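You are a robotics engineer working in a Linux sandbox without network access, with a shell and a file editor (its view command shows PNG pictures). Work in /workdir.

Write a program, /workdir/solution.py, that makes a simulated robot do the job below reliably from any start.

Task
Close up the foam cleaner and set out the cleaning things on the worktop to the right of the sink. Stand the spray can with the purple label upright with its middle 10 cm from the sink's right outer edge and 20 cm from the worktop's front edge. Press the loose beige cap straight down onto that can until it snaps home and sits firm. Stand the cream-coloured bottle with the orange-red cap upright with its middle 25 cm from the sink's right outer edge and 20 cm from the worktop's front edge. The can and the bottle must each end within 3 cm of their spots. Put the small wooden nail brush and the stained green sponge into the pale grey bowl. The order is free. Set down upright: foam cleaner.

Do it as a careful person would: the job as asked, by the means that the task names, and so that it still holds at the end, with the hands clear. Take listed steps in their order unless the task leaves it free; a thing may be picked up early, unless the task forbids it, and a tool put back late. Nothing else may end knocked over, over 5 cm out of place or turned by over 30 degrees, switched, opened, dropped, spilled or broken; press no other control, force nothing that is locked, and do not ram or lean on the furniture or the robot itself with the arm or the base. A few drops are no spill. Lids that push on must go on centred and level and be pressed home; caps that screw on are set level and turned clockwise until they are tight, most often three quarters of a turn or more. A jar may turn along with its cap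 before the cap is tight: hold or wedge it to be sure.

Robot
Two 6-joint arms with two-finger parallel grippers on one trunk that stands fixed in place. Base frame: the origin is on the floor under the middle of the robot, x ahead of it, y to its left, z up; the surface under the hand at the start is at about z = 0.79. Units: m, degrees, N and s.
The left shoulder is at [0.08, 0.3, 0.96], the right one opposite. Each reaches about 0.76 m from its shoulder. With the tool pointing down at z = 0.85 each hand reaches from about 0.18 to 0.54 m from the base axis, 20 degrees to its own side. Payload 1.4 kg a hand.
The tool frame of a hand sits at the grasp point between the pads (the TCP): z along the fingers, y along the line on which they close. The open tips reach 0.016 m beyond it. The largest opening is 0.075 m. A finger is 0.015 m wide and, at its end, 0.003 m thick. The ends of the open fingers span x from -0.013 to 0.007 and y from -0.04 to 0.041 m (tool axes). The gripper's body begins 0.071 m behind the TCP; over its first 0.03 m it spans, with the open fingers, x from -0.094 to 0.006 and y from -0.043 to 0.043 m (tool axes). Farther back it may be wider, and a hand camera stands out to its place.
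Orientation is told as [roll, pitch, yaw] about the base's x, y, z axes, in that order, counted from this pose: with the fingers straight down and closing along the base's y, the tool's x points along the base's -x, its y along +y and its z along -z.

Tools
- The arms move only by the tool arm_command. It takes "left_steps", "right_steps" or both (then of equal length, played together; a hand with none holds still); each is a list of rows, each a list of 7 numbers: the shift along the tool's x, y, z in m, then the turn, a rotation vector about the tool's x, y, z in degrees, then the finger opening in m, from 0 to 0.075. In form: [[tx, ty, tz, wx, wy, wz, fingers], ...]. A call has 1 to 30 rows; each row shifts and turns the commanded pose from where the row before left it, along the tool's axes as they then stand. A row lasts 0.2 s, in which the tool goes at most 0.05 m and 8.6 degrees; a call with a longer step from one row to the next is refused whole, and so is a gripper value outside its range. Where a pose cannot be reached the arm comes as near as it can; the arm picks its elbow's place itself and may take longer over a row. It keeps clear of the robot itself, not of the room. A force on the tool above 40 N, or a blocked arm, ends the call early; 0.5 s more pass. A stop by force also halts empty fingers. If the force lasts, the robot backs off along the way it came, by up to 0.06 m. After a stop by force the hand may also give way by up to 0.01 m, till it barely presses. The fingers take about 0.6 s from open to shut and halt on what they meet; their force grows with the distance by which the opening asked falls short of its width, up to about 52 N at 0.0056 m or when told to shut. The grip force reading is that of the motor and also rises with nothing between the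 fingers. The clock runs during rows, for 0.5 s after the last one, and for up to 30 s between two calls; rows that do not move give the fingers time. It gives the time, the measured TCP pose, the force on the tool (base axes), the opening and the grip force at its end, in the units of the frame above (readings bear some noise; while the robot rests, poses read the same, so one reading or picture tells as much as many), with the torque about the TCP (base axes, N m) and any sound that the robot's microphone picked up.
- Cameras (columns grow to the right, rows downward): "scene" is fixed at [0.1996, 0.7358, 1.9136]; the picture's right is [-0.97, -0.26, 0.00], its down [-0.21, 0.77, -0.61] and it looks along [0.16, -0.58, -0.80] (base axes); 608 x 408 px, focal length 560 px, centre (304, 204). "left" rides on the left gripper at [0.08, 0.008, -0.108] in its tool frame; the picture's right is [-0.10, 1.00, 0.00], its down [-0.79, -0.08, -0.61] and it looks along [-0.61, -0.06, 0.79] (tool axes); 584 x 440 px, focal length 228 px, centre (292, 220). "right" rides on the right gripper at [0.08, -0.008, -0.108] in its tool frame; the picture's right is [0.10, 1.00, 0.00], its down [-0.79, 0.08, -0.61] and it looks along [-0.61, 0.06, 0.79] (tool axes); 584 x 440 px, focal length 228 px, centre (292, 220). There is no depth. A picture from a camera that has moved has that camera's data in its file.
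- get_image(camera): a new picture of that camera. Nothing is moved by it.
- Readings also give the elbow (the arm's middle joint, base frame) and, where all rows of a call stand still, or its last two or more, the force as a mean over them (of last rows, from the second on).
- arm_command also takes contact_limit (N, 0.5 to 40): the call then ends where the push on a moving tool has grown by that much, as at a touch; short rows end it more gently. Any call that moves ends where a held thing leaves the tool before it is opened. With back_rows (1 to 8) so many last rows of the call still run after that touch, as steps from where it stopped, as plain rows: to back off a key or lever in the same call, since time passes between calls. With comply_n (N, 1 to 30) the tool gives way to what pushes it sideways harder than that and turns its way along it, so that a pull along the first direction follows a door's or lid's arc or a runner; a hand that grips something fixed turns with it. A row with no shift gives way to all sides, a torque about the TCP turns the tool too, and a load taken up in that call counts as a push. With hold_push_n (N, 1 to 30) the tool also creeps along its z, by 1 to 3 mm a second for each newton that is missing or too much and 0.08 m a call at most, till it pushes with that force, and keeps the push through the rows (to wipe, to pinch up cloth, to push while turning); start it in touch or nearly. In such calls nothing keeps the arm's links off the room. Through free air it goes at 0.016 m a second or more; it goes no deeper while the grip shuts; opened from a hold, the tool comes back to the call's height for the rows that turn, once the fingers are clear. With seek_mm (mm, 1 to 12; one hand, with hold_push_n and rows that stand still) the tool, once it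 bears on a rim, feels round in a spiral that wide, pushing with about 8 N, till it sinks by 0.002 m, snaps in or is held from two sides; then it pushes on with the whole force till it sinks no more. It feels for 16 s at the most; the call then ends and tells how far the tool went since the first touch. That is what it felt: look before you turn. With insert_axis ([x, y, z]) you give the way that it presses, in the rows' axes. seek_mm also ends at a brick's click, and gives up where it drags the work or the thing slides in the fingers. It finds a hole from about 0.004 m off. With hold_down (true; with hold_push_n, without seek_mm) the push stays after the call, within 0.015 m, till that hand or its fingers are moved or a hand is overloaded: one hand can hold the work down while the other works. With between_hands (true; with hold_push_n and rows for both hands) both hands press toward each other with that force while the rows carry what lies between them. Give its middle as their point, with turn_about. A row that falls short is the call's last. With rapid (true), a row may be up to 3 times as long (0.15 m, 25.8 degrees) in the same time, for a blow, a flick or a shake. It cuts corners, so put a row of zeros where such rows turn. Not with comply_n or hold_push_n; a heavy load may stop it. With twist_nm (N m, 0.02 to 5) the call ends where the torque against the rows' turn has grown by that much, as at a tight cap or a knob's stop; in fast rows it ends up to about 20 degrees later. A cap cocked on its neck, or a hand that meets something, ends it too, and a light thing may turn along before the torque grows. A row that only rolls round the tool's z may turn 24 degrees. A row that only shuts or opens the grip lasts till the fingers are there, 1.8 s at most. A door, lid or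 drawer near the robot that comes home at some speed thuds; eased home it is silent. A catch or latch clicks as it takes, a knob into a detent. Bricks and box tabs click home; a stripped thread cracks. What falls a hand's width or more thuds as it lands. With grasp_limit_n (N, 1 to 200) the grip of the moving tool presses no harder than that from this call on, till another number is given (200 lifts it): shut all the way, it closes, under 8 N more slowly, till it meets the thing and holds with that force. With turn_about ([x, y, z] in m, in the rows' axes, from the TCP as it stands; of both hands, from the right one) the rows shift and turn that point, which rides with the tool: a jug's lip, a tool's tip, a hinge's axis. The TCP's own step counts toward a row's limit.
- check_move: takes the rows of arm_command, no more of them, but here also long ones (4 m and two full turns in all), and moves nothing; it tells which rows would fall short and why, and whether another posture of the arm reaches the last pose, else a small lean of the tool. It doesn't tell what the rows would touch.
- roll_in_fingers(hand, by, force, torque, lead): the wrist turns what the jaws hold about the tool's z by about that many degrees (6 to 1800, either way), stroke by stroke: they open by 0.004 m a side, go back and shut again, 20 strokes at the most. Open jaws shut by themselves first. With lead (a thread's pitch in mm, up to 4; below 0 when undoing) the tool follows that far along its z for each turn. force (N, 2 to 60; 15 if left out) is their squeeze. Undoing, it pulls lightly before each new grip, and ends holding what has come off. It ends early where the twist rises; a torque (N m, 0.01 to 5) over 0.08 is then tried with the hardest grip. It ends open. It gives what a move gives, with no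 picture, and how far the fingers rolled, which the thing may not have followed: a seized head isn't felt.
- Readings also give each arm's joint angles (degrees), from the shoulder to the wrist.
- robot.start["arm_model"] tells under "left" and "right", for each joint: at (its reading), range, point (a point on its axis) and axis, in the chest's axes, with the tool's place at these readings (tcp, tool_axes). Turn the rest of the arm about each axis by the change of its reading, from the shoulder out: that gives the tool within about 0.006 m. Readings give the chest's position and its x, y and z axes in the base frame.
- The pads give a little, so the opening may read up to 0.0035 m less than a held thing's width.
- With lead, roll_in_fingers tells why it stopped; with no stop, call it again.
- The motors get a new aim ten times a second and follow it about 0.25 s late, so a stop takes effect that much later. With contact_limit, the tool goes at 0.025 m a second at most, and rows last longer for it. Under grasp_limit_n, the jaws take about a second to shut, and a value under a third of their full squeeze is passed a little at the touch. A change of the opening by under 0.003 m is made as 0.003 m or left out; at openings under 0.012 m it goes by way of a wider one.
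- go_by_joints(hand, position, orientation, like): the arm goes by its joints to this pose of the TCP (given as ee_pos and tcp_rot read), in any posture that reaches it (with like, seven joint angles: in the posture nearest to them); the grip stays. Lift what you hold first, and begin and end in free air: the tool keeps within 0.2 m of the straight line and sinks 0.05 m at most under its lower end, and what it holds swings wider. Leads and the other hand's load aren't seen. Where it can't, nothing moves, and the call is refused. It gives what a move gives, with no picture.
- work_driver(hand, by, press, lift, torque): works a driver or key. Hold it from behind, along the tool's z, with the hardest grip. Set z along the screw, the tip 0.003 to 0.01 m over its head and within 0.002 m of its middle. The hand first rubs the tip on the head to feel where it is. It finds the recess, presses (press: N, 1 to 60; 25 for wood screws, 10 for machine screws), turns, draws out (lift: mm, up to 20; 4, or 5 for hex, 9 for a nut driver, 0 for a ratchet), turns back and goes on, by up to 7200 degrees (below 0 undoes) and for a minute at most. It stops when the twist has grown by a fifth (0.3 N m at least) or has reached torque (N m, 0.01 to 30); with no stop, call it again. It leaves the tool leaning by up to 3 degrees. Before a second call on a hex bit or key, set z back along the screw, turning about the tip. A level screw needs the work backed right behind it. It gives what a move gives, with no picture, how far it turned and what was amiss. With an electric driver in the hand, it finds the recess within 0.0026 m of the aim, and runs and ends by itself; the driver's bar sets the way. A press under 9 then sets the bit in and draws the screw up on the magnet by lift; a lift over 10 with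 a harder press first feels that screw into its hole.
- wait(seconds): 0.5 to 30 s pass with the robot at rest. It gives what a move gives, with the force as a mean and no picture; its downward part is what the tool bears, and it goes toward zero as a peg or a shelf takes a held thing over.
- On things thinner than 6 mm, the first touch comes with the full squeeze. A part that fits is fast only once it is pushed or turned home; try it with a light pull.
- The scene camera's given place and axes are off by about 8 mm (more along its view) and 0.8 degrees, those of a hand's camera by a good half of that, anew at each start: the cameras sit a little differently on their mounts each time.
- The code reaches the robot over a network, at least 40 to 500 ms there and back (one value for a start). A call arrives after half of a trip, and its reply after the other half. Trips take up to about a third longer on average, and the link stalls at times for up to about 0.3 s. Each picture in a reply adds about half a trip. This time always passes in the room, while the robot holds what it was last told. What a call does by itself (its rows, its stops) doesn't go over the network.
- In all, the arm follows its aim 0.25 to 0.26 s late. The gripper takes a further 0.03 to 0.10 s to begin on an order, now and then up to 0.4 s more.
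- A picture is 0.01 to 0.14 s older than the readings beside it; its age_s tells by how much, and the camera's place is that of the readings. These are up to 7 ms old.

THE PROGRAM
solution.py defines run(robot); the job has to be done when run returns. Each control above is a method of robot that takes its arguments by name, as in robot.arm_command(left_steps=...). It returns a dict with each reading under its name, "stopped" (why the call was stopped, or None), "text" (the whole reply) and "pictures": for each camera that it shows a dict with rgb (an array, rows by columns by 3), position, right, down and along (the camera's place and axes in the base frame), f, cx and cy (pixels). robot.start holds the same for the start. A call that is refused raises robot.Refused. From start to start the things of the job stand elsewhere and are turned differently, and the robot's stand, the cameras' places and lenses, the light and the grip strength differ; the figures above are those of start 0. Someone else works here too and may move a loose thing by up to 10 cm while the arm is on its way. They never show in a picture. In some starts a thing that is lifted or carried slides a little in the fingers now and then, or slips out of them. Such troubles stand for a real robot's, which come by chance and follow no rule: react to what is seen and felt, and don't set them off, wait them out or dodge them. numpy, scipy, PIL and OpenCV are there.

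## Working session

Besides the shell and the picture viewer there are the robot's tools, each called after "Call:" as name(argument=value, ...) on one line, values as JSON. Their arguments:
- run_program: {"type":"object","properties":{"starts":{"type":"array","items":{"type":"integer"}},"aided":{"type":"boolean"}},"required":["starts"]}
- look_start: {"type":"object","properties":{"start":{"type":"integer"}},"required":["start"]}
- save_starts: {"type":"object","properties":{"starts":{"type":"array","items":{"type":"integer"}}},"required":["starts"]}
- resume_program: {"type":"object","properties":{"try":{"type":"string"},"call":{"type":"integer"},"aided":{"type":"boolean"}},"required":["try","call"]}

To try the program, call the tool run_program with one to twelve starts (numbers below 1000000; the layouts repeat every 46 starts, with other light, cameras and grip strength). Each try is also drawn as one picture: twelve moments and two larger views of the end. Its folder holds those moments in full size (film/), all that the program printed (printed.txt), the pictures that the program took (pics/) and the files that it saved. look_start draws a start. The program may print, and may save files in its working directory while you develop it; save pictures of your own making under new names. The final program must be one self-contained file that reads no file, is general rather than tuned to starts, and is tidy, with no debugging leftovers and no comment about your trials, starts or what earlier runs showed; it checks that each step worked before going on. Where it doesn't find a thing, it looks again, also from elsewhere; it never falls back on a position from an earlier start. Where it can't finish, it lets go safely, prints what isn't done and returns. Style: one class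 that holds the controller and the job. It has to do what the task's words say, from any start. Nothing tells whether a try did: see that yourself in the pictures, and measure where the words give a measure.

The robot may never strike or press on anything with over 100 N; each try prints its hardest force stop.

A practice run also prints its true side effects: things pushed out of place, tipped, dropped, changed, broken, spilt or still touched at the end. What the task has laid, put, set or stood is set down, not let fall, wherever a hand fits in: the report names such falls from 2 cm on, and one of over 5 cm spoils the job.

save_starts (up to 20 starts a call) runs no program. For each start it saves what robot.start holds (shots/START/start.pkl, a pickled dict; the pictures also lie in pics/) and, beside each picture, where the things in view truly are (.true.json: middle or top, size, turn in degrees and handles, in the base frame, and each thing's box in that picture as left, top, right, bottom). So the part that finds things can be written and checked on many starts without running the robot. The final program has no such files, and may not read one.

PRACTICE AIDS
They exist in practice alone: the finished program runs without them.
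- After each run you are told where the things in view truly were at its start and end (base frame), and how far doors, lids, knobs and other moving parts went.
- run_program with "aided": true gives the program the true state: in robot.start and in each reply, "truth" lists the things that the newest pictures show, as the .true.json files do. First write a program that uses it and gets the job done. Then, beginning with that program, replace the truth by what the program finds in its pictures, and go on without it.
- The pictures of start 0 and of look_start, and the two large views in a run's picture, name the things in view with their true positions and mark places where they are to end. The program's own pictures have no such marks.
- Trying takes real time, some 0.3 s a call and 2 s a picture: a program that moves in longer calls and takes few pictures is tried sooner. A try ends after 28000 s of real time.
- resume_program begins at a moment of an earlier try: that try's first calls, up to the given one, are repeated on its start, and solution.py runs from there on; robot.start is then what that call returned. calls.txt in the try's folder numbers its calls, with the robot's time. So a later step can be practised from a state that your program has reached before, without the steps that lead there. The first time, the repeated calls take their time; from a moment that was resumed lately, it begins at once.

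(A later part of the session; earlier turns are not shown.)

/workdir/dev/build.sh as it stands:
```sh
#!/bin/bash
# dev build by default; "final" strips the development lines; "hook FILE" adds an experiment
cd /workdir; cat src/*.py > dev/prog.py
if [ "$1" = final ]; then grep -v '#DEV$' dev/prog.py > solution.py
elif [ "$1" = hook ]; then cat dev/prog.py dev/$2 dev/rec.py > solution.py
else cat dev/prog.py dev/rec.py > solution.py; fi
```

Call:
run_program(starts=[0,1,5,11,14,16])

```text
start 0: the program ran to its end; ended at 283 s after 130 calls; force stops 0; side effects: none; picture: runs/027_start0/film.png
truly, at the start (base frame, m): foam cleaner can middle [0.565, -0.026, 0.865], turned -12.0 degrees; sink-side worktop top [0.44, -0.11, 0.79], turned -90.0 degrees; cream cleaner bottle middle [0.737, -0.011, 0.911], turned -98.0 degrees; nail brush middle [0.341, -0.374, 0.807], turned -62.0 degrees; cleaning bowl middle [0.608, -0.337, 0.824], turned -2.0 degrees; old scouring sponge middle [0.35, -0.2, 0.808]; used sediment cartridge middle [0.456, 0.3, 0.729], turned -89.0 degrees; used granular carbon cartridge middle [0.488, 0.245, 0.726], turned -90.0 degrees; used sediment cartridge middle [0.464, 0.157, 0.727], turned -90.0 degrees; used carbon block cartridge middle [0.527, 0.185, 0.725], turned -80.0 degrees; dish cloth middle [0.598, 0.411, 0.745], its own corners [[0.54, 0.448, 0.755], [0.653, 0.445, 0.754], [0.654, 0.4, 0.657], [0.542, 0.392, 0.657]], 25% lying open; foam can cap middle [0.35, -0.03, 0.813], turned -90.0 degrees; chopstick middle [0.65, -0.125, 0.905], turned -90.0 degrees; chopstick middle [0.664, -0.126, 0.905], turned -90.0 degrees; mixer lever middle [0.716, 0.362, 0.876], turned to 0.0 degrees (shut 0.0,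 open 28.0); chopstick middle [0.678, -0.127, 0.904], turned -90.0 degrees
truly, at the end (base frame, m): foam cleaner can middle [0.471, -0.038, 0.865], turned -31.0 degrees; sink-side worktop top [0.44, -0.11, 0.79], turned -90.0 degrees; cream cleaner bottle middle [0.737, -0.011, 0.911], turned -98.0 degrees; nail brush middle [0.341, -0.374, 0.807], turned -62.0 degrees; cleaning bowl middle [0.608, -0.337, 0.824], turned -2.0 degrees; old scouring sponge middle [0.35, -0.2, 0.808]; foam can button middle [0.471, -0.038, 0.95], slid to -0.0 (shut 0.0, open 0.003); foam can cap middle [0.471, -0.038, 0.943], turned -78.0 degrees; chopstick middle [0.65, -0.125, 0.905], turned -90.0 degrees; chopstick middle [0.664, -0.126, 0.905], turned -90.0 degrees; chopstick middle [0.678, -0.127, 0.904], turned -90.0 degrees; chopstick middle [0.691, -0.127, 0.904], turned -90.0 degrees; chopstick holder middle [0.674, -0.099, 0.865], turned -94.0 degrees; cream cleaner bottle cap middle [0.737, -0.011, 1.026], turned -98.0 degrees; dish soap bottle cap middle [0.793, 0.016, 1.036], turned -96.0 degrees; used sediment cartridge middle [0.464, 0.157, 0.727], turned -90.0 degrees
truly, parts that move: mixer lever turns from 0 (shut) to 28 (open) degrees: 0 at the start, 0 to 0 on the way, 0 at the end; foam can button slides from 0 (shut) to 3 (open) mm: -0 at the start, -0 to -0 on the way, -0 at the end; mixer spout turns from 0 (shut) to 80 (open) degrees: 0 at the start, 0 to 0 on the way, 0 at the end; drinking tap lever turns from 0 (shut) to 90 (open) degrees: 90 at the start, 90 to 90 on the way, 90 at the end
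A try to press the cap onto the can has failed: the cap is askew.

start 1: the program ran to its end; ended at 164 s after 81 calls; force stops 0; side effects: none; picture: runs/027_start1/film.png
truly, at the start (base frame, m): foam cleaner can middle [0.649, -0.033, 0.865], turned 77.0 degrees; sink-side worktop top [0.44, -0.16, 0.79], turned -90.0 degrees; cream cleaner bottle middle [0.737, -0.061, 0.911], turned -98.0 degrees; nail brush middle [0.345, -0.425, 0.807], turned -126.0 degrees; cleaning bowl middle [0.521, -0.557, 0.824], turned -171.0 degrees; old scouring sponge middle [0.35, -0.25, 0.808]; used sediment cartridge middle [0.456, 0.25, 0.729], turned -89.0 degrees; used granular carbon cartridge middle [0.488, 0.195, 0.726], turned -90.0 degrees; foam can cap middle [0.35, -0.08, 0.813], turned -90.0 degrees; dish cloth middle [0.598, 0.361, 0.745], its own corners [[0.54, 0.398, 0.755], [0.653, 0.395, 0.754], [0.654, 0.35, 0.657], [0.542, 0.342, 0.657]], 25% lying open; used sediment cartridge middle [0.464, 0.107, 0.727], turned -90.0 degrees; used carbon block cartridge middle [0.527, 0.135, 0.725], turned -80.0 degrees; chopstick middle [0.65, -0.175, 0.905], turned -90.0 degrees; chopstick middle [0.664, -0.176, 0.905], turned -90.0 degrees; chopstick middle [0.678, -0.177, 0.904], turned -90.0 degrees; chopstick holder middle [0.674, -0.149, 0.865], turned -94.0 degrees
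truly, at the end (base frame, m): foam cleaner can middle [0.47, -0.089, 0.865], turned 45.0 degrees; sink-side worktop top [0.44, -0.16, 0.79], turned -90.0 degrees; cream cleaner bottle middle [0.737, -0.061, 0.911], turned -98.0 degrees; nail brush middle [0.345, -0.425, 0.807], turned -126.0 degrees; cleaning bowl middle [0.521, -0.557, 0.824], turned -171.0 degrees; old scouring sponge middle [0.35, -0.25, 0.808]; foam can button middle [0.47, -0.089, 0.951], slid to -0.0 (shut 0.0, open 0.003); foam can cap middle [0.47, -0.089, 0.943], turned -91.0 degrees; chopstick middle [0.65, -0.175, 0.905], turned -90.0 degrees; chopstick middle [0.664, -0.176, 0.905], turned -90.0 degrees; chopstick middle [0.678, -0.177, 0.904], turned -90.0 degrees; chopstick middle [0.691, -0.177, 0.904], turned -90.0 degrees; chopstick holder middle [0.674, -0.149, 0.865], turned -94.0 degrees; cream cleaner bottle cap middle [0.737, -0.061, 1.026], turned -98.0 degrees; dish soap bottle cap middle [0.793, -0.034, 1.036], turned -96.0 degrees; used sediment cartridge middle [0.464, 0.107, 0.727], turned -90.0 degrees
truly, parts that move: foam can button slides from 0 (shut) to 3 (open) mm: -0 at the start, -0 to -0 on the way, -0 at the end; mixer lever turns from 0 (shut) to 28 (open) degrees: 0 at the start, 0 to 0 on the way, 0 at the end; mixer spout turns from 0 (shut) to 80 (open) degrees: 0 at the start, 0 to 0 on the way, 0 at the end; mixer heat knob turns from 0 (shut) to 96 (open) degrees: -0 at the start, -0 to -0 on the way, -0 at the end; drinking tap lever turns from 0 (shut) to 90 (open) degrees: 90 at the start, 90 to 90 on the way, 90 at the end

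start 5: the program ran to its end; ended at 166 s after 81 calls; force stops 0; side effects: none; picture: runs/027_start5/film.png
truly, at the start (base frame, m): foam cleaner can middle [0.679, 0.142, 0.865], turned -114.0 degrees; sink-side worktop top [0.44, 0.04, 0.79], turned -90.0 degrees; cream cleaner bottle middle [0.737, 0.139, 0.911], turned -98.0 degrees; nail brush middle [0.35, -0.154, 0.807], turned 141.0 degrees; cleaning bowl middle [0.509, -0.356, 0.824], turned -39.0 degrees; old scouring sponge middle [0.35, -0.05, 0.808]; used sediment cartridge middle [0.464, 0.307, 0.727], turned -90.0 degrees; foam can cap middle [0.35, 0.12, 0.813], turned -90.0 degrees; used granular carbon cartridge middle [0.488, 0.395, 0.726], turned -90.0 degrees; used carbon block cartridge middle [0.527, 0.335, 0.725], turned -80.0 degrees; used sediment cartridge middle [0.456, 0.45, 0.729], turned -89.0 degrees; foam can button middle [0.679, 0.142, 0.951], slid to -0.0 (shut 0.0, open 0.003); adjustable spanner middle [0.68, -0.48, 0.798], turned -78.0 degrees; dish cloth middle [0.598, 0.561, 0.745], its own corners [[0.54, 0.598, 0.755], [0.653, 0.595, 0.754], [0.654, 0.55, 0.657], [0.542, 0.542, 0.657]], 25% lying open; drinking tap lever middle [0.751, 0.243, 0.829], turned to 90.0 degrees (shut 0.0, open 90.0); chopstick holder middle [0.674, 0.051, 0.865], turned -94.0 degrees
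truly, at the end (base frame, m): foam cleaner can middle [0.469, 0.108, 0.865], turned -119.0 degrees; sink-side worktop top [0.44, 0.04, 0.79], turned -90.0 degrees; cream cleaner bottle middle [0.737, 0.139, 0.911], turned -98.0 degrees; nail brush middle [0.35, -0.154, 0.807], turned 141.0 degrees; cleaning bowl middle [0.509, -0.356, 0.824], turned -39.0 degrees; old scouring sponge middle [0.35, -0.05, 0.808]; foam can cap middle [0.469, 0.108, 0.943], turned -92.0 degrees; chopstick middle [0.649, 0.035, 0.898], turned -56.0 degrees; chopstick middle [0.663, 0.034, 0.898], turned -56.0 degrees; chopstick middle [0.677, 0.033, 0.898], turned -57.0 degrees; chopstick middle [0.691, 0.032, 0.898], turned -57.0 degrees; chopstick holder middle [0.674, 0.051, 0.865], turned -94.0 degrees; cream cleaner bottle cap middle [0.737, 0.139, 1.026], turned -98.0 degrees; dish soap bottle cap middle [0.793, 0.166, 1.036], turned -96.0 degrees; used sediment cartridge middle [0.464, 0.307, 0.727], turned -90.0 degrees; dish soap bottle middle [0.793, 0.166, 0.916], turned -96.0 degrees
truly, parts that move: foam can button slides from 0 (shut) to 3 (open) mm: -0 at the start, -0 to -0 on the way, -0 at the end; drinking tap lever turns from 0 (shut) to 90 (open) degrees: 90 at the start, 90 to 90 on the way, 90 at the end; top drawer slides from 0 (shut) to 400 (open) mm: 0 at the start, 0 to 0 on the way, 0 at the end; tank cupboard door turns from 0 (shut) to 110 (open) degrees: 0 at the start, 0 to 0 on the way, 0 at the end

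start 11: the program ran to its end; ended at 169 s after 88 calls; force stops 0; side effects: none; picture: runs/027_start11/film.png
truly, at the start (base frame, m): foam cleaner can middle [0.568, -0.061, 0.865], turned -56.0 degrees; sink-side worktop top [0.44, -0.11, 0.79], turned -90.0 degrees; cream cleaner bottle middle [0.737, -0.011, 0.911], turned -98.0 degrees; nail brush middle [0.396, -0.499, 0.807], turned 174.0 degrees; cleaning bowl middle [0.438, -0.384, 0.824], turned 87.0 degrees; old scouring sponge middle [0.35, -0.2, 0.808]; used sediment cartridge middle [0.456, 0.3, 0.729], turned -89.0 degrees; used granular carbon cartridge middle [0.488, 0.245, 0.726], turned -90.0 degrees; used sediment cartridge middle [0.464, 0.157, 0.727], turned -90.0 degrees; used carbon block cartridge middle [0.527, 0.185, 0.725], turned -80.0 degrees; dish cloth middle [0.598, 0.411, 0.745], its own corners [[0.54, 0.448, 0.755], [0.653, 0.445, 0.754], [0.654, 0.4, 0.657], [0.542, 0.392, 0.657]], 25% lying open; foam can cap middle [0.35, -0.03, 0.813], turned -90.0 degrees; foam can button middle [0.568, -0.061, 0.951], slid to -0.0 (shut 0.0, open 0.003); chopstick middle [0.65, -0.125, 0.905], turned -90.0 degrees; chopstick middle [0.664, -0.126, 0.905], turned -90.0 degrees; mixer lever middle [0.716, 0.362, 0.876], turned to 0.0 degrees (shut 0.0, open 28.0)
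truly, at the end (base frame, m): foam cleaner can middle [0.467, -0.041, 0.865], turned -69.0 degrees; sink-side worktop top [0.44, -0.11, 0.79], turned -90.0 degrees; cream cleaner bottle middle [0.737, -0.011, 0.911], turned -98.0 degrees; nail brush middle [0.396, -0.499, 0.807], turned 174.0 degrees; cleaning bowl middle [0.438, -0.384, 0.824], turned 87.0 degrees; old scouring sponge middle [0.35, -0.2, 0.808]; foam can button middle [0.467, -0.041, 0.951], slid to -0.0 (shut 0.0, open 0.003); foam can cap middle [0.467, -0.041, 0.944], turned -100.0 degrees; chopstick middle [0.65, -0.125, 0.905], turned -90.0 degrees; chopstick middle [0.664, -0.126, 0.905], turned -90.0 degrees; chopstick middle [0.678, -0.127, 0.904], turned -90.0 degrees; chopstick middle [0.691, -0.127, 0.904], turned -90.0 degrees; chopstick holder middle [0.674, -0.099, 0.865], turned -94.0 degrees; cream cleaner bottle cap middle [0.737, -0.011, 1.026], turned -98.0 degrees; dish soap bottle cap middle [0.793, 0.016, 1.036], turned -96.0 degrees; used sediment cartridge middle [0.464, 0.157, 0.727], turned -90.0 degrees
truly, parts that move: foam can button slides from 0 (shut) to 3 (open) mm: -0 at the start, -0 to -0 on the way, -0 at the end; mixer lever turns from 0 (shut) to 28 (open) degrees: 0 at the start, 0 to 0 on the way, 0 at the end; mixer spout turns from 0 (shut) to 80 (open) degrees: 0 at the start, 0 to 0 on the way, 0 at the end; drinking tap lever turns from 0 (shut) to 90 (open) degrees: 90 at the start, 90 to 90 on the way, 90 at the end

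start 14: the program ran to its end; ended at 241 s after 143 calls; force stops 0; side effects: none; picture: runs/027_start14/film.png
truly, at the start (base frame, m): foam cleaner can middle [0.531, 0.17, 0.865], turned -82.0 degrees; sink-side worktop top [0.39, 0.09, 0.79], turned -90.0 degrees; cream cleaner bottle middle [0.687, 0.189, 0.911], turned -98.0 degrees; nail brush middle [0.281, -0.151, 0.807], turned -102.0 degrees; cleaning bowl middle [0.493, -0.32, 0.824], turned 0.0 degrees; old scouring sponge middle [0.3, 0.0, 0.808]; used sediment cartridge middle [0.414, 0.357, 0.727], turned -90.0 degrees; foam can cap middle [0.3, 0.17, 0.813], turned -90.0 degrees; foam can button middle [0.531, 0.17, 0.951], slid to -0.0 (shut 0.0, open 0.003); used carbon block cartridge middle [0.477, 0.385, 0.725], turned -80.0 degrees; used granular carbon cartridge middle [0.438, 0.445, 0.726], turned -90.0 degrees; used sediment cartridge middle [0.406, 0.5, 0.729], turned -89.0 degrees; adjustable spanner middle [0.63, -0.43, 0.798], turned -78.0 degrees; chopstick holder middle [0.624, 0.101, 0.865], turned -94.0 degrees; chopstick middle [0.6, 0.075, 0.905], turned -90.0 degrees; drinking tap lever middle [0.701, 0.293, 0.829], turned to 90.0 degrees (shut 0.0, open 90.0)
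truly, at the end (base frame, m): foam cleaner can middle [0.419, 0.16, 0.865], turned -99.0 degrees; sink-side worktop top [0.39, 0.09, 0.79], turned -90.0 degrees; cream cleaner bottle middle [0.687, 0.189, 0.911], turned -98.0 degrees; nail brush middle [0.281, -0.151, 0.807], turned -102.0 degrees; cleaning bowl middle [0.493, -0.32, 0.824], turned 0.0 degrees; old scouring sponge middle [0.3, 0.0, 0.808]; foam can cap middle [0.419, 0.16, 0.943], turned -84.0 degrees; chopstick middle [0.6, 0.075, 0.905], turned -90.0 degrees; chopstick middle [0.614, 0.074, 0.905], turned -90.0 degrees; chopstick middle [0.628, 0.073, 0.904], turned -90.0 degrees; chopstick middle [0.641, 0.073, 0.904], turned -90.0 degrees; cream cleaner bottle cap middle [0.687, 0.189, 1.026], turned -98.0 degrees; chopstick holder middle [0.624, 0.101, 0.865], turned -94.0 degrees; dish soap bottle cap middle [0.743, 0.216, 1.036], turned -96.0 degrees; used sediment cartridge middle [0.414, 0.357, 0.727], turned -90.0 degrees; dish soap bottle middle [0.743, 0.216, 0.916], turned -96.0 degrees
truly, parts that move: foam can button slides from 0 (shut) to 3 (open) mm: -0 at the start, -0 to -0 on the way, -0 at the end; drinking tap lever turns from 0 (shut) to 90 (open) degrees: 90 at the start, 90 to 90 on the way, 90 at the end; top drawer slides from 0 (shut) to 400 (open) mm: 0 at the start, 0 to 0 on the way, 0 at the end
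A try to press the cap onto the can has failed: the cap is askew.

start 16: the program ran to its end; ended at 178 s after 78 calls; force stops 0; side effects: none; picture: runs/027_start16/film.png
truly, at the start (base frame, m): foam cleaner can middle [0.543, 0.078, 0.865], turned -53.0 degrees; sink-side worktop top [0.44, -0.06, 0.79], turned -90.0 degrees; cream cleaner bottle middle [0.737, 0.039, 0.911], turned -98.0 degrees; nail brush middle [0.398, -0.277, 0.807], turned 176.0 degrees; cleaning bowl middle [0.562, -0.327, 0.824], turned -14.0 degrees; old scouring sponge middle [0.35, -0.15, 0.808]; used sediment cartridge middle [0.456, 0.35, 0.729], turned -89.0 degrees; used granular carbon cartridge middle [0.488, 0.295, 0.726], turned -90.0 degrees; used sediment cartridge middle [0.464, 0.207, 0.727], turned -90.0 degrees; used carbon block cartridge middle [0.527, 0.235, 0.725], turned -80.0 degrees; foam can button middle [0.543, 0.078, 0.951], slid to -0.0 (shut 0.0, open 0.003); foam can cap middle [0.35, 0.02, 0.813], turned -90.0 degrees; dish cloth middle [0.598, 0.461, 0.745], its own corners [[0.54, 0.498, 0.755], [0.653, 0.495, 0.754], [0.654, 0.45, 0.657], [0.542, 0.442, 0.657]], 25% lying open; chopstick middle [0.65, -0.075, 0.905], turned -90.0 degrees; chopstick middle [0.664, -0.076, 0.905], turned -90.0 degrees; top drawer middle [0.489, -0.522, 0.627], slid to 0.0 (shut 0.0, open 0.4)
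truly, at the end (base frame, m): foam cleaner can middle [0.466, 0.015, 0.865], turned -79.0 degrees; sink-side worktop top [0.44, -0.06, 0.79], turned -90.0 degrees; cream cleaner bottle middle [0.737, 0.039, 0.911], turned -98.0 degrees; nail brush middle [0.398, -0.277, 0.807], turned 176.0 degrees; cleaning bowl middle [0.562, -0.327, 0.824], turned -14.0 degrees; old scouring sponge middle [0.35, -0.15, 0.808]; foam can cap middle [0.466, 0.015, 0.943], turned -88.0 degrees; chopstick middle [0.65, -0.075, 0.905], turned -90.0 degrees; chopstick middle [0.664, -0.076, 0.905], turned -90.0 degrees; chopstick middle [0.678, -0.077, 0.904], turned -90.0 degrees; chopstick middle [0.691, -0.077, 0.904], turned -90.0 degrees; chopstick holder middle [0.674, -0.049, 0.865], turned -94.0 degrees; cream cleaner bottle cap middle [0.737, 0.039, 1.026], turned -98.0 degrees; used sediment cartridge middle [0.464, 0.207, 0.727], turned -90.0 degrees; dish soap bottle cap middle [0.793, 0.066, 1.036], turned -96.0 degrees; dish soap bottle middle [0.793, 0.066, 0.916], turned -96.0 degrees
truly, parts that move: foam can button slides from 0 (shut) to 3 (open) mm: -0 at the start, -0 to -0 on the way, -0 at the end; top drawer slides from 0 (shut) to 400 (open) mm: 0 at the start, 0 to 0 on the way, 0 at the end; mixer lever turns from 0 (shut) to 28 (open) degrees: 0 at the start, 0 to 0 on the way, 0 at the end; drinking tap lever turns from 0 (shut) to 90 (open) degrees: 90 at the start, 90 to 90 on the way, 90 at the end
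```

```bash
cd /workdir; bash dev/build.sh; for r in 016_start65 016_start72 019_start76 020_start89 020_start95 026_start106; do echo "== $r"; grep -B4 -A2 -E "TROUBLE.*(left the tool|not in the fingers)" runs/$r/notes.txt | grep -v -E "locate|settle" | cut -c1-130; done; sed -n '/gripped brush/,/release brush/p' runs/026_start102/notes.txt | cut -c1-120; sed -n 24,45p runs/026_start102/calls.txt | tr '\n' ';'
```

```text
== 016_start65
33|14   lifted [-1.6  0.8 -1.2] [0.3, -0.4, -2.7]
34|15 held brush 35.50 [-0.3 -0.6  2. ] 32.50 0.43 slid [-0.3 -0.6  1.9] 0.56 32.71 0.44
34|15 travel right [ 473.7 -438.5  909. ] room [36.  28.3 35.8]
37|15 TROUBLE stopped in row 15 (right hand): the held thing left the tool
37|15 release brush [ 451.6 -429.2  883.4] 0.17
40|16 travel right [ 379.9 -397.1  924.8] room [13.1 13.1 63.8]
== 016_start72
33|14   lifted [-2.7  1.  -1.7] [-0.3, 0.2, -2.9]
34|15 held brush 35.60 [ 0.7 -0.8  2.7] 27.98 0.39 slid [ 0.5 -0.6  2.8] 1.22 26.69 0.39
34|15 travel right [ 483.5 -482.1  908.3] room [31.3 28.  35.1]
37|15 TROUBLE stopped in row 6 (right hand): the held thing left the tool
37|15 release brush [ 353.6 -497.1  844.8] 0.22
40|16 search brush [ 340. -485.  790.] 125.61 0.32 0.95 1.15
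== 019_start76
33|14   lifted [-1.9 -0.5 -1.3] [0.6, 0.2, -3.9]
34|15 held brush 35.60 [1.  0.7 2.7] 29.47 0.42 slid [0.5 0.4 3.5] 0.93 29.30 0.43
34|15 travel right [ 552.9 -435.7  893.3] room [64.4 20.1 20.1]
37|15 TROUBLE stopped in row 9 (right hand): the held thing left the tool
37|15 release brush [ 386.6 -409.1  850.2] 0.30
40|16 flat 11.65 leaning 11.87
--
183|56 gripped bottle 30.50 40.90
184|56   lifted [ -0.1  -2.5 -10.9] [-11.2, -5.1, -7.3]
185|57 held bottle 30.50 [-1.6 -0.1 -1.6] 16.07 0.26 slid [-6.7 -0.2  2.9] 4.25 15.18 0.25
185|57 travel right [ 470.3 -237.1 1033.6] room [ 9.7  9.7 39. ]
188|57 TROUBLE stopped in row 10 (right hand): the held thing left the tool
188|57 release bottle [686.8  10.1 897.1] 9.46
191|58 search bottle [692. -24. 790.] -93.02 0.00 0.23 0.39 0.61 1.28
== 020_start89
36|14   lifted [ 1.5 -1.3  0.7] [0.0, 0.3, -3.4]
37|15 held brush 35.50 [-0.1  1.1 -0. ] 31.00 0.41 slid [-0.2  1.5  0. ] 0.60 30.99 0.41
37|15 travel right [ 509.4 -410.4  896. ] room [40.2 22.8 22.8]
40|15 TROUBLE stopped in row 11 (right hand): the held thing left the tool
40|15 release brush [ 399.5 -350.3  853.2] 0.10
43|16 flat 13.12 leaning 13.12
== 020_start95
== 026_start106
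33|14   lifted [-0.8 -1.  -1.2] [0.5, 0.4, -3.2]
34|15 held brush 35.60 [0.1 0.4 2. ] 31.35 0.44 slid [0.2 0.8 1.3] 0.30 31.54 0.44
34|15 travel right [ 480.2 -317.8  894. ] room [65.8 20.7 20.7]
37|15 TROUBLE stopped in row 15 (right hand): the held thing left the tool
37|15 release brush [ 382.3 -250.7  848.4] 0.17
40|16 flat 12.49 leaning 12.62
36|14 gripped brush 35.60 20.90
37|14   lifted [0.8 0.3 5.3] [-0.3, -0.5, -2.2]
38|14   locate 201 [ 0.3 -0.7  0.2  0.   0.1 -0.1]
38|15 held brush 35.60 [-0.   0.3 -2.3] 28.46 0.40 slid [-0.1 -1.3 -3.7] 0.72 29.16 0.42
38|15 travel right [ 488.2 -523.5  898.3] room [51.5 17.2 25.1]
40|15   locate 125 [-2.2  2.1 -1.3  0.2  0.1  0.1]
40|16 held brush 35.60 [ 0.4 -2.  -1.7] 24.72 0.35 slid [ 0.8 -5.1 -4.3] 2.33 26.89 0.38
40|16 recheck bowl [2.5 1.  0. ] 0.31 0.79 1.28
41|16   settle [ 0.4  0.7  6.8 -0.4 -0.5 -0.2]
42|16   settle [ 0.1  0.6 -1.8 -0.2 -0.1 -0.1]
43|16   lower 5.00 0.53 [-4.2, 1.9, 1.0]
44|16   lower 10.00 0.37 [0.2, -0.3, 1.8]
45|16   lower 15.00 2.66 [0.6, 0.8, 1.6]
46|16   lower 20.00 5.39 [0.7, -0.7, 2.7]
47|16   lower 25.00 9.58 [-1.0, 0.3, 3.0]
49|16 release brush [ 496.8 -524.9  810.6] 1.23
24 71.3 s arm_command;25 72.6 s arm_command;26 72.7 s get_image;27 75.3 s arm_command;28 75.4 s get_image;29 77.5 s arm_command;30 77.6 s get_image;31 79.0 s arm_command;32 79.9 s arm_command;33 80.9 s arm_command;34 81.9 s arm_command;35 82.9 s arm_command;36 85.3 s arm_command;37 86.8 s arm_command;38 86.9 s get_image;39 93.2 s arm_command;40 93.4 s get_image;41 96.0 s arm_command;42 97.0 s arm_command;43 98.0 s arm_command;44 99.0 s arm_command;45 100.0 s arm_command;
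```

```bash
cd /workdir; ls; ls src dev; cat dev/build.sh; wc -l src/*.py; diff -r src dev/src_v5 && echo same
```

```text
dev
pics
runs
shots
solution.py
src
start0
dev:
ba.py
build.sh
devbase.py
ed.py
exp3.py
exp4.py
explore1.py
explore2.py
fake.py
fitkin.py
hook_askew.py
hook_drop.py
hook_scatter.py
kin.py
maps
meas.py
meas2.py
mkreplay.py
mont.py
offl.py
plog.py
prog.py
rec.py
show.py
src_v1
src_v2
src_v3
src_v4
src_v5
sumup.sh
t_cal.py
t_cap.py
t_col.py
t_drops.py
t_fallen.py
t_fallen2.py
t_fallen3.py
t_gap.py
t_gl.py
t_h2.py
t_h3.py
t_height.py
t_held.py
t_held2.py
t_held3.py
t_holder.py
t_inb.py
t_load.py
t_low.py
t_low2.py
t_occ.py
t_oval.py
t_press.py
t_search.py
t_seat.py
t_stick.py
t_there.py
t_way.py
t_wide.py
tab.py
vis.py

src:
00_head.py
10_geom.py
15_shapes.py
16_kinds.py
20_class.py
30_calib.py
40_see.py
45_things.py
50_move.py
55_find.py
60_hand.py
70_job.py
90_run.py
#!/bin/bash
# dev build by default; "final" strips the development lines; "hook FILE" adds an experiment
cd /workdir; cat src/*.py > dev/prog.py
if [ "$1" = final ]; then grep -v '#DEV$' dev/prog.py > solution.py
elif [ "$1" = hook ]; then cat dev/prog.py dev/$2 dev/rec.py > solution.py
else cat dev/prog.py dev/rec.py > solution.py; fi
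   66 src/00_head.py
  235 src/10_geom.py
   30 src/15_shapes.py
  192 src/16_kinds.py
   48 src/20_class.py
  253 src/30_calib.py
   34 src/40_see.py
  199 src/45_things.py
  150 src/50_move.py
  126 src/55_find.py
  217 src/60_hand.py
  241 src/70_job.py
    4 src/90_run.py
 1795 total
same
```

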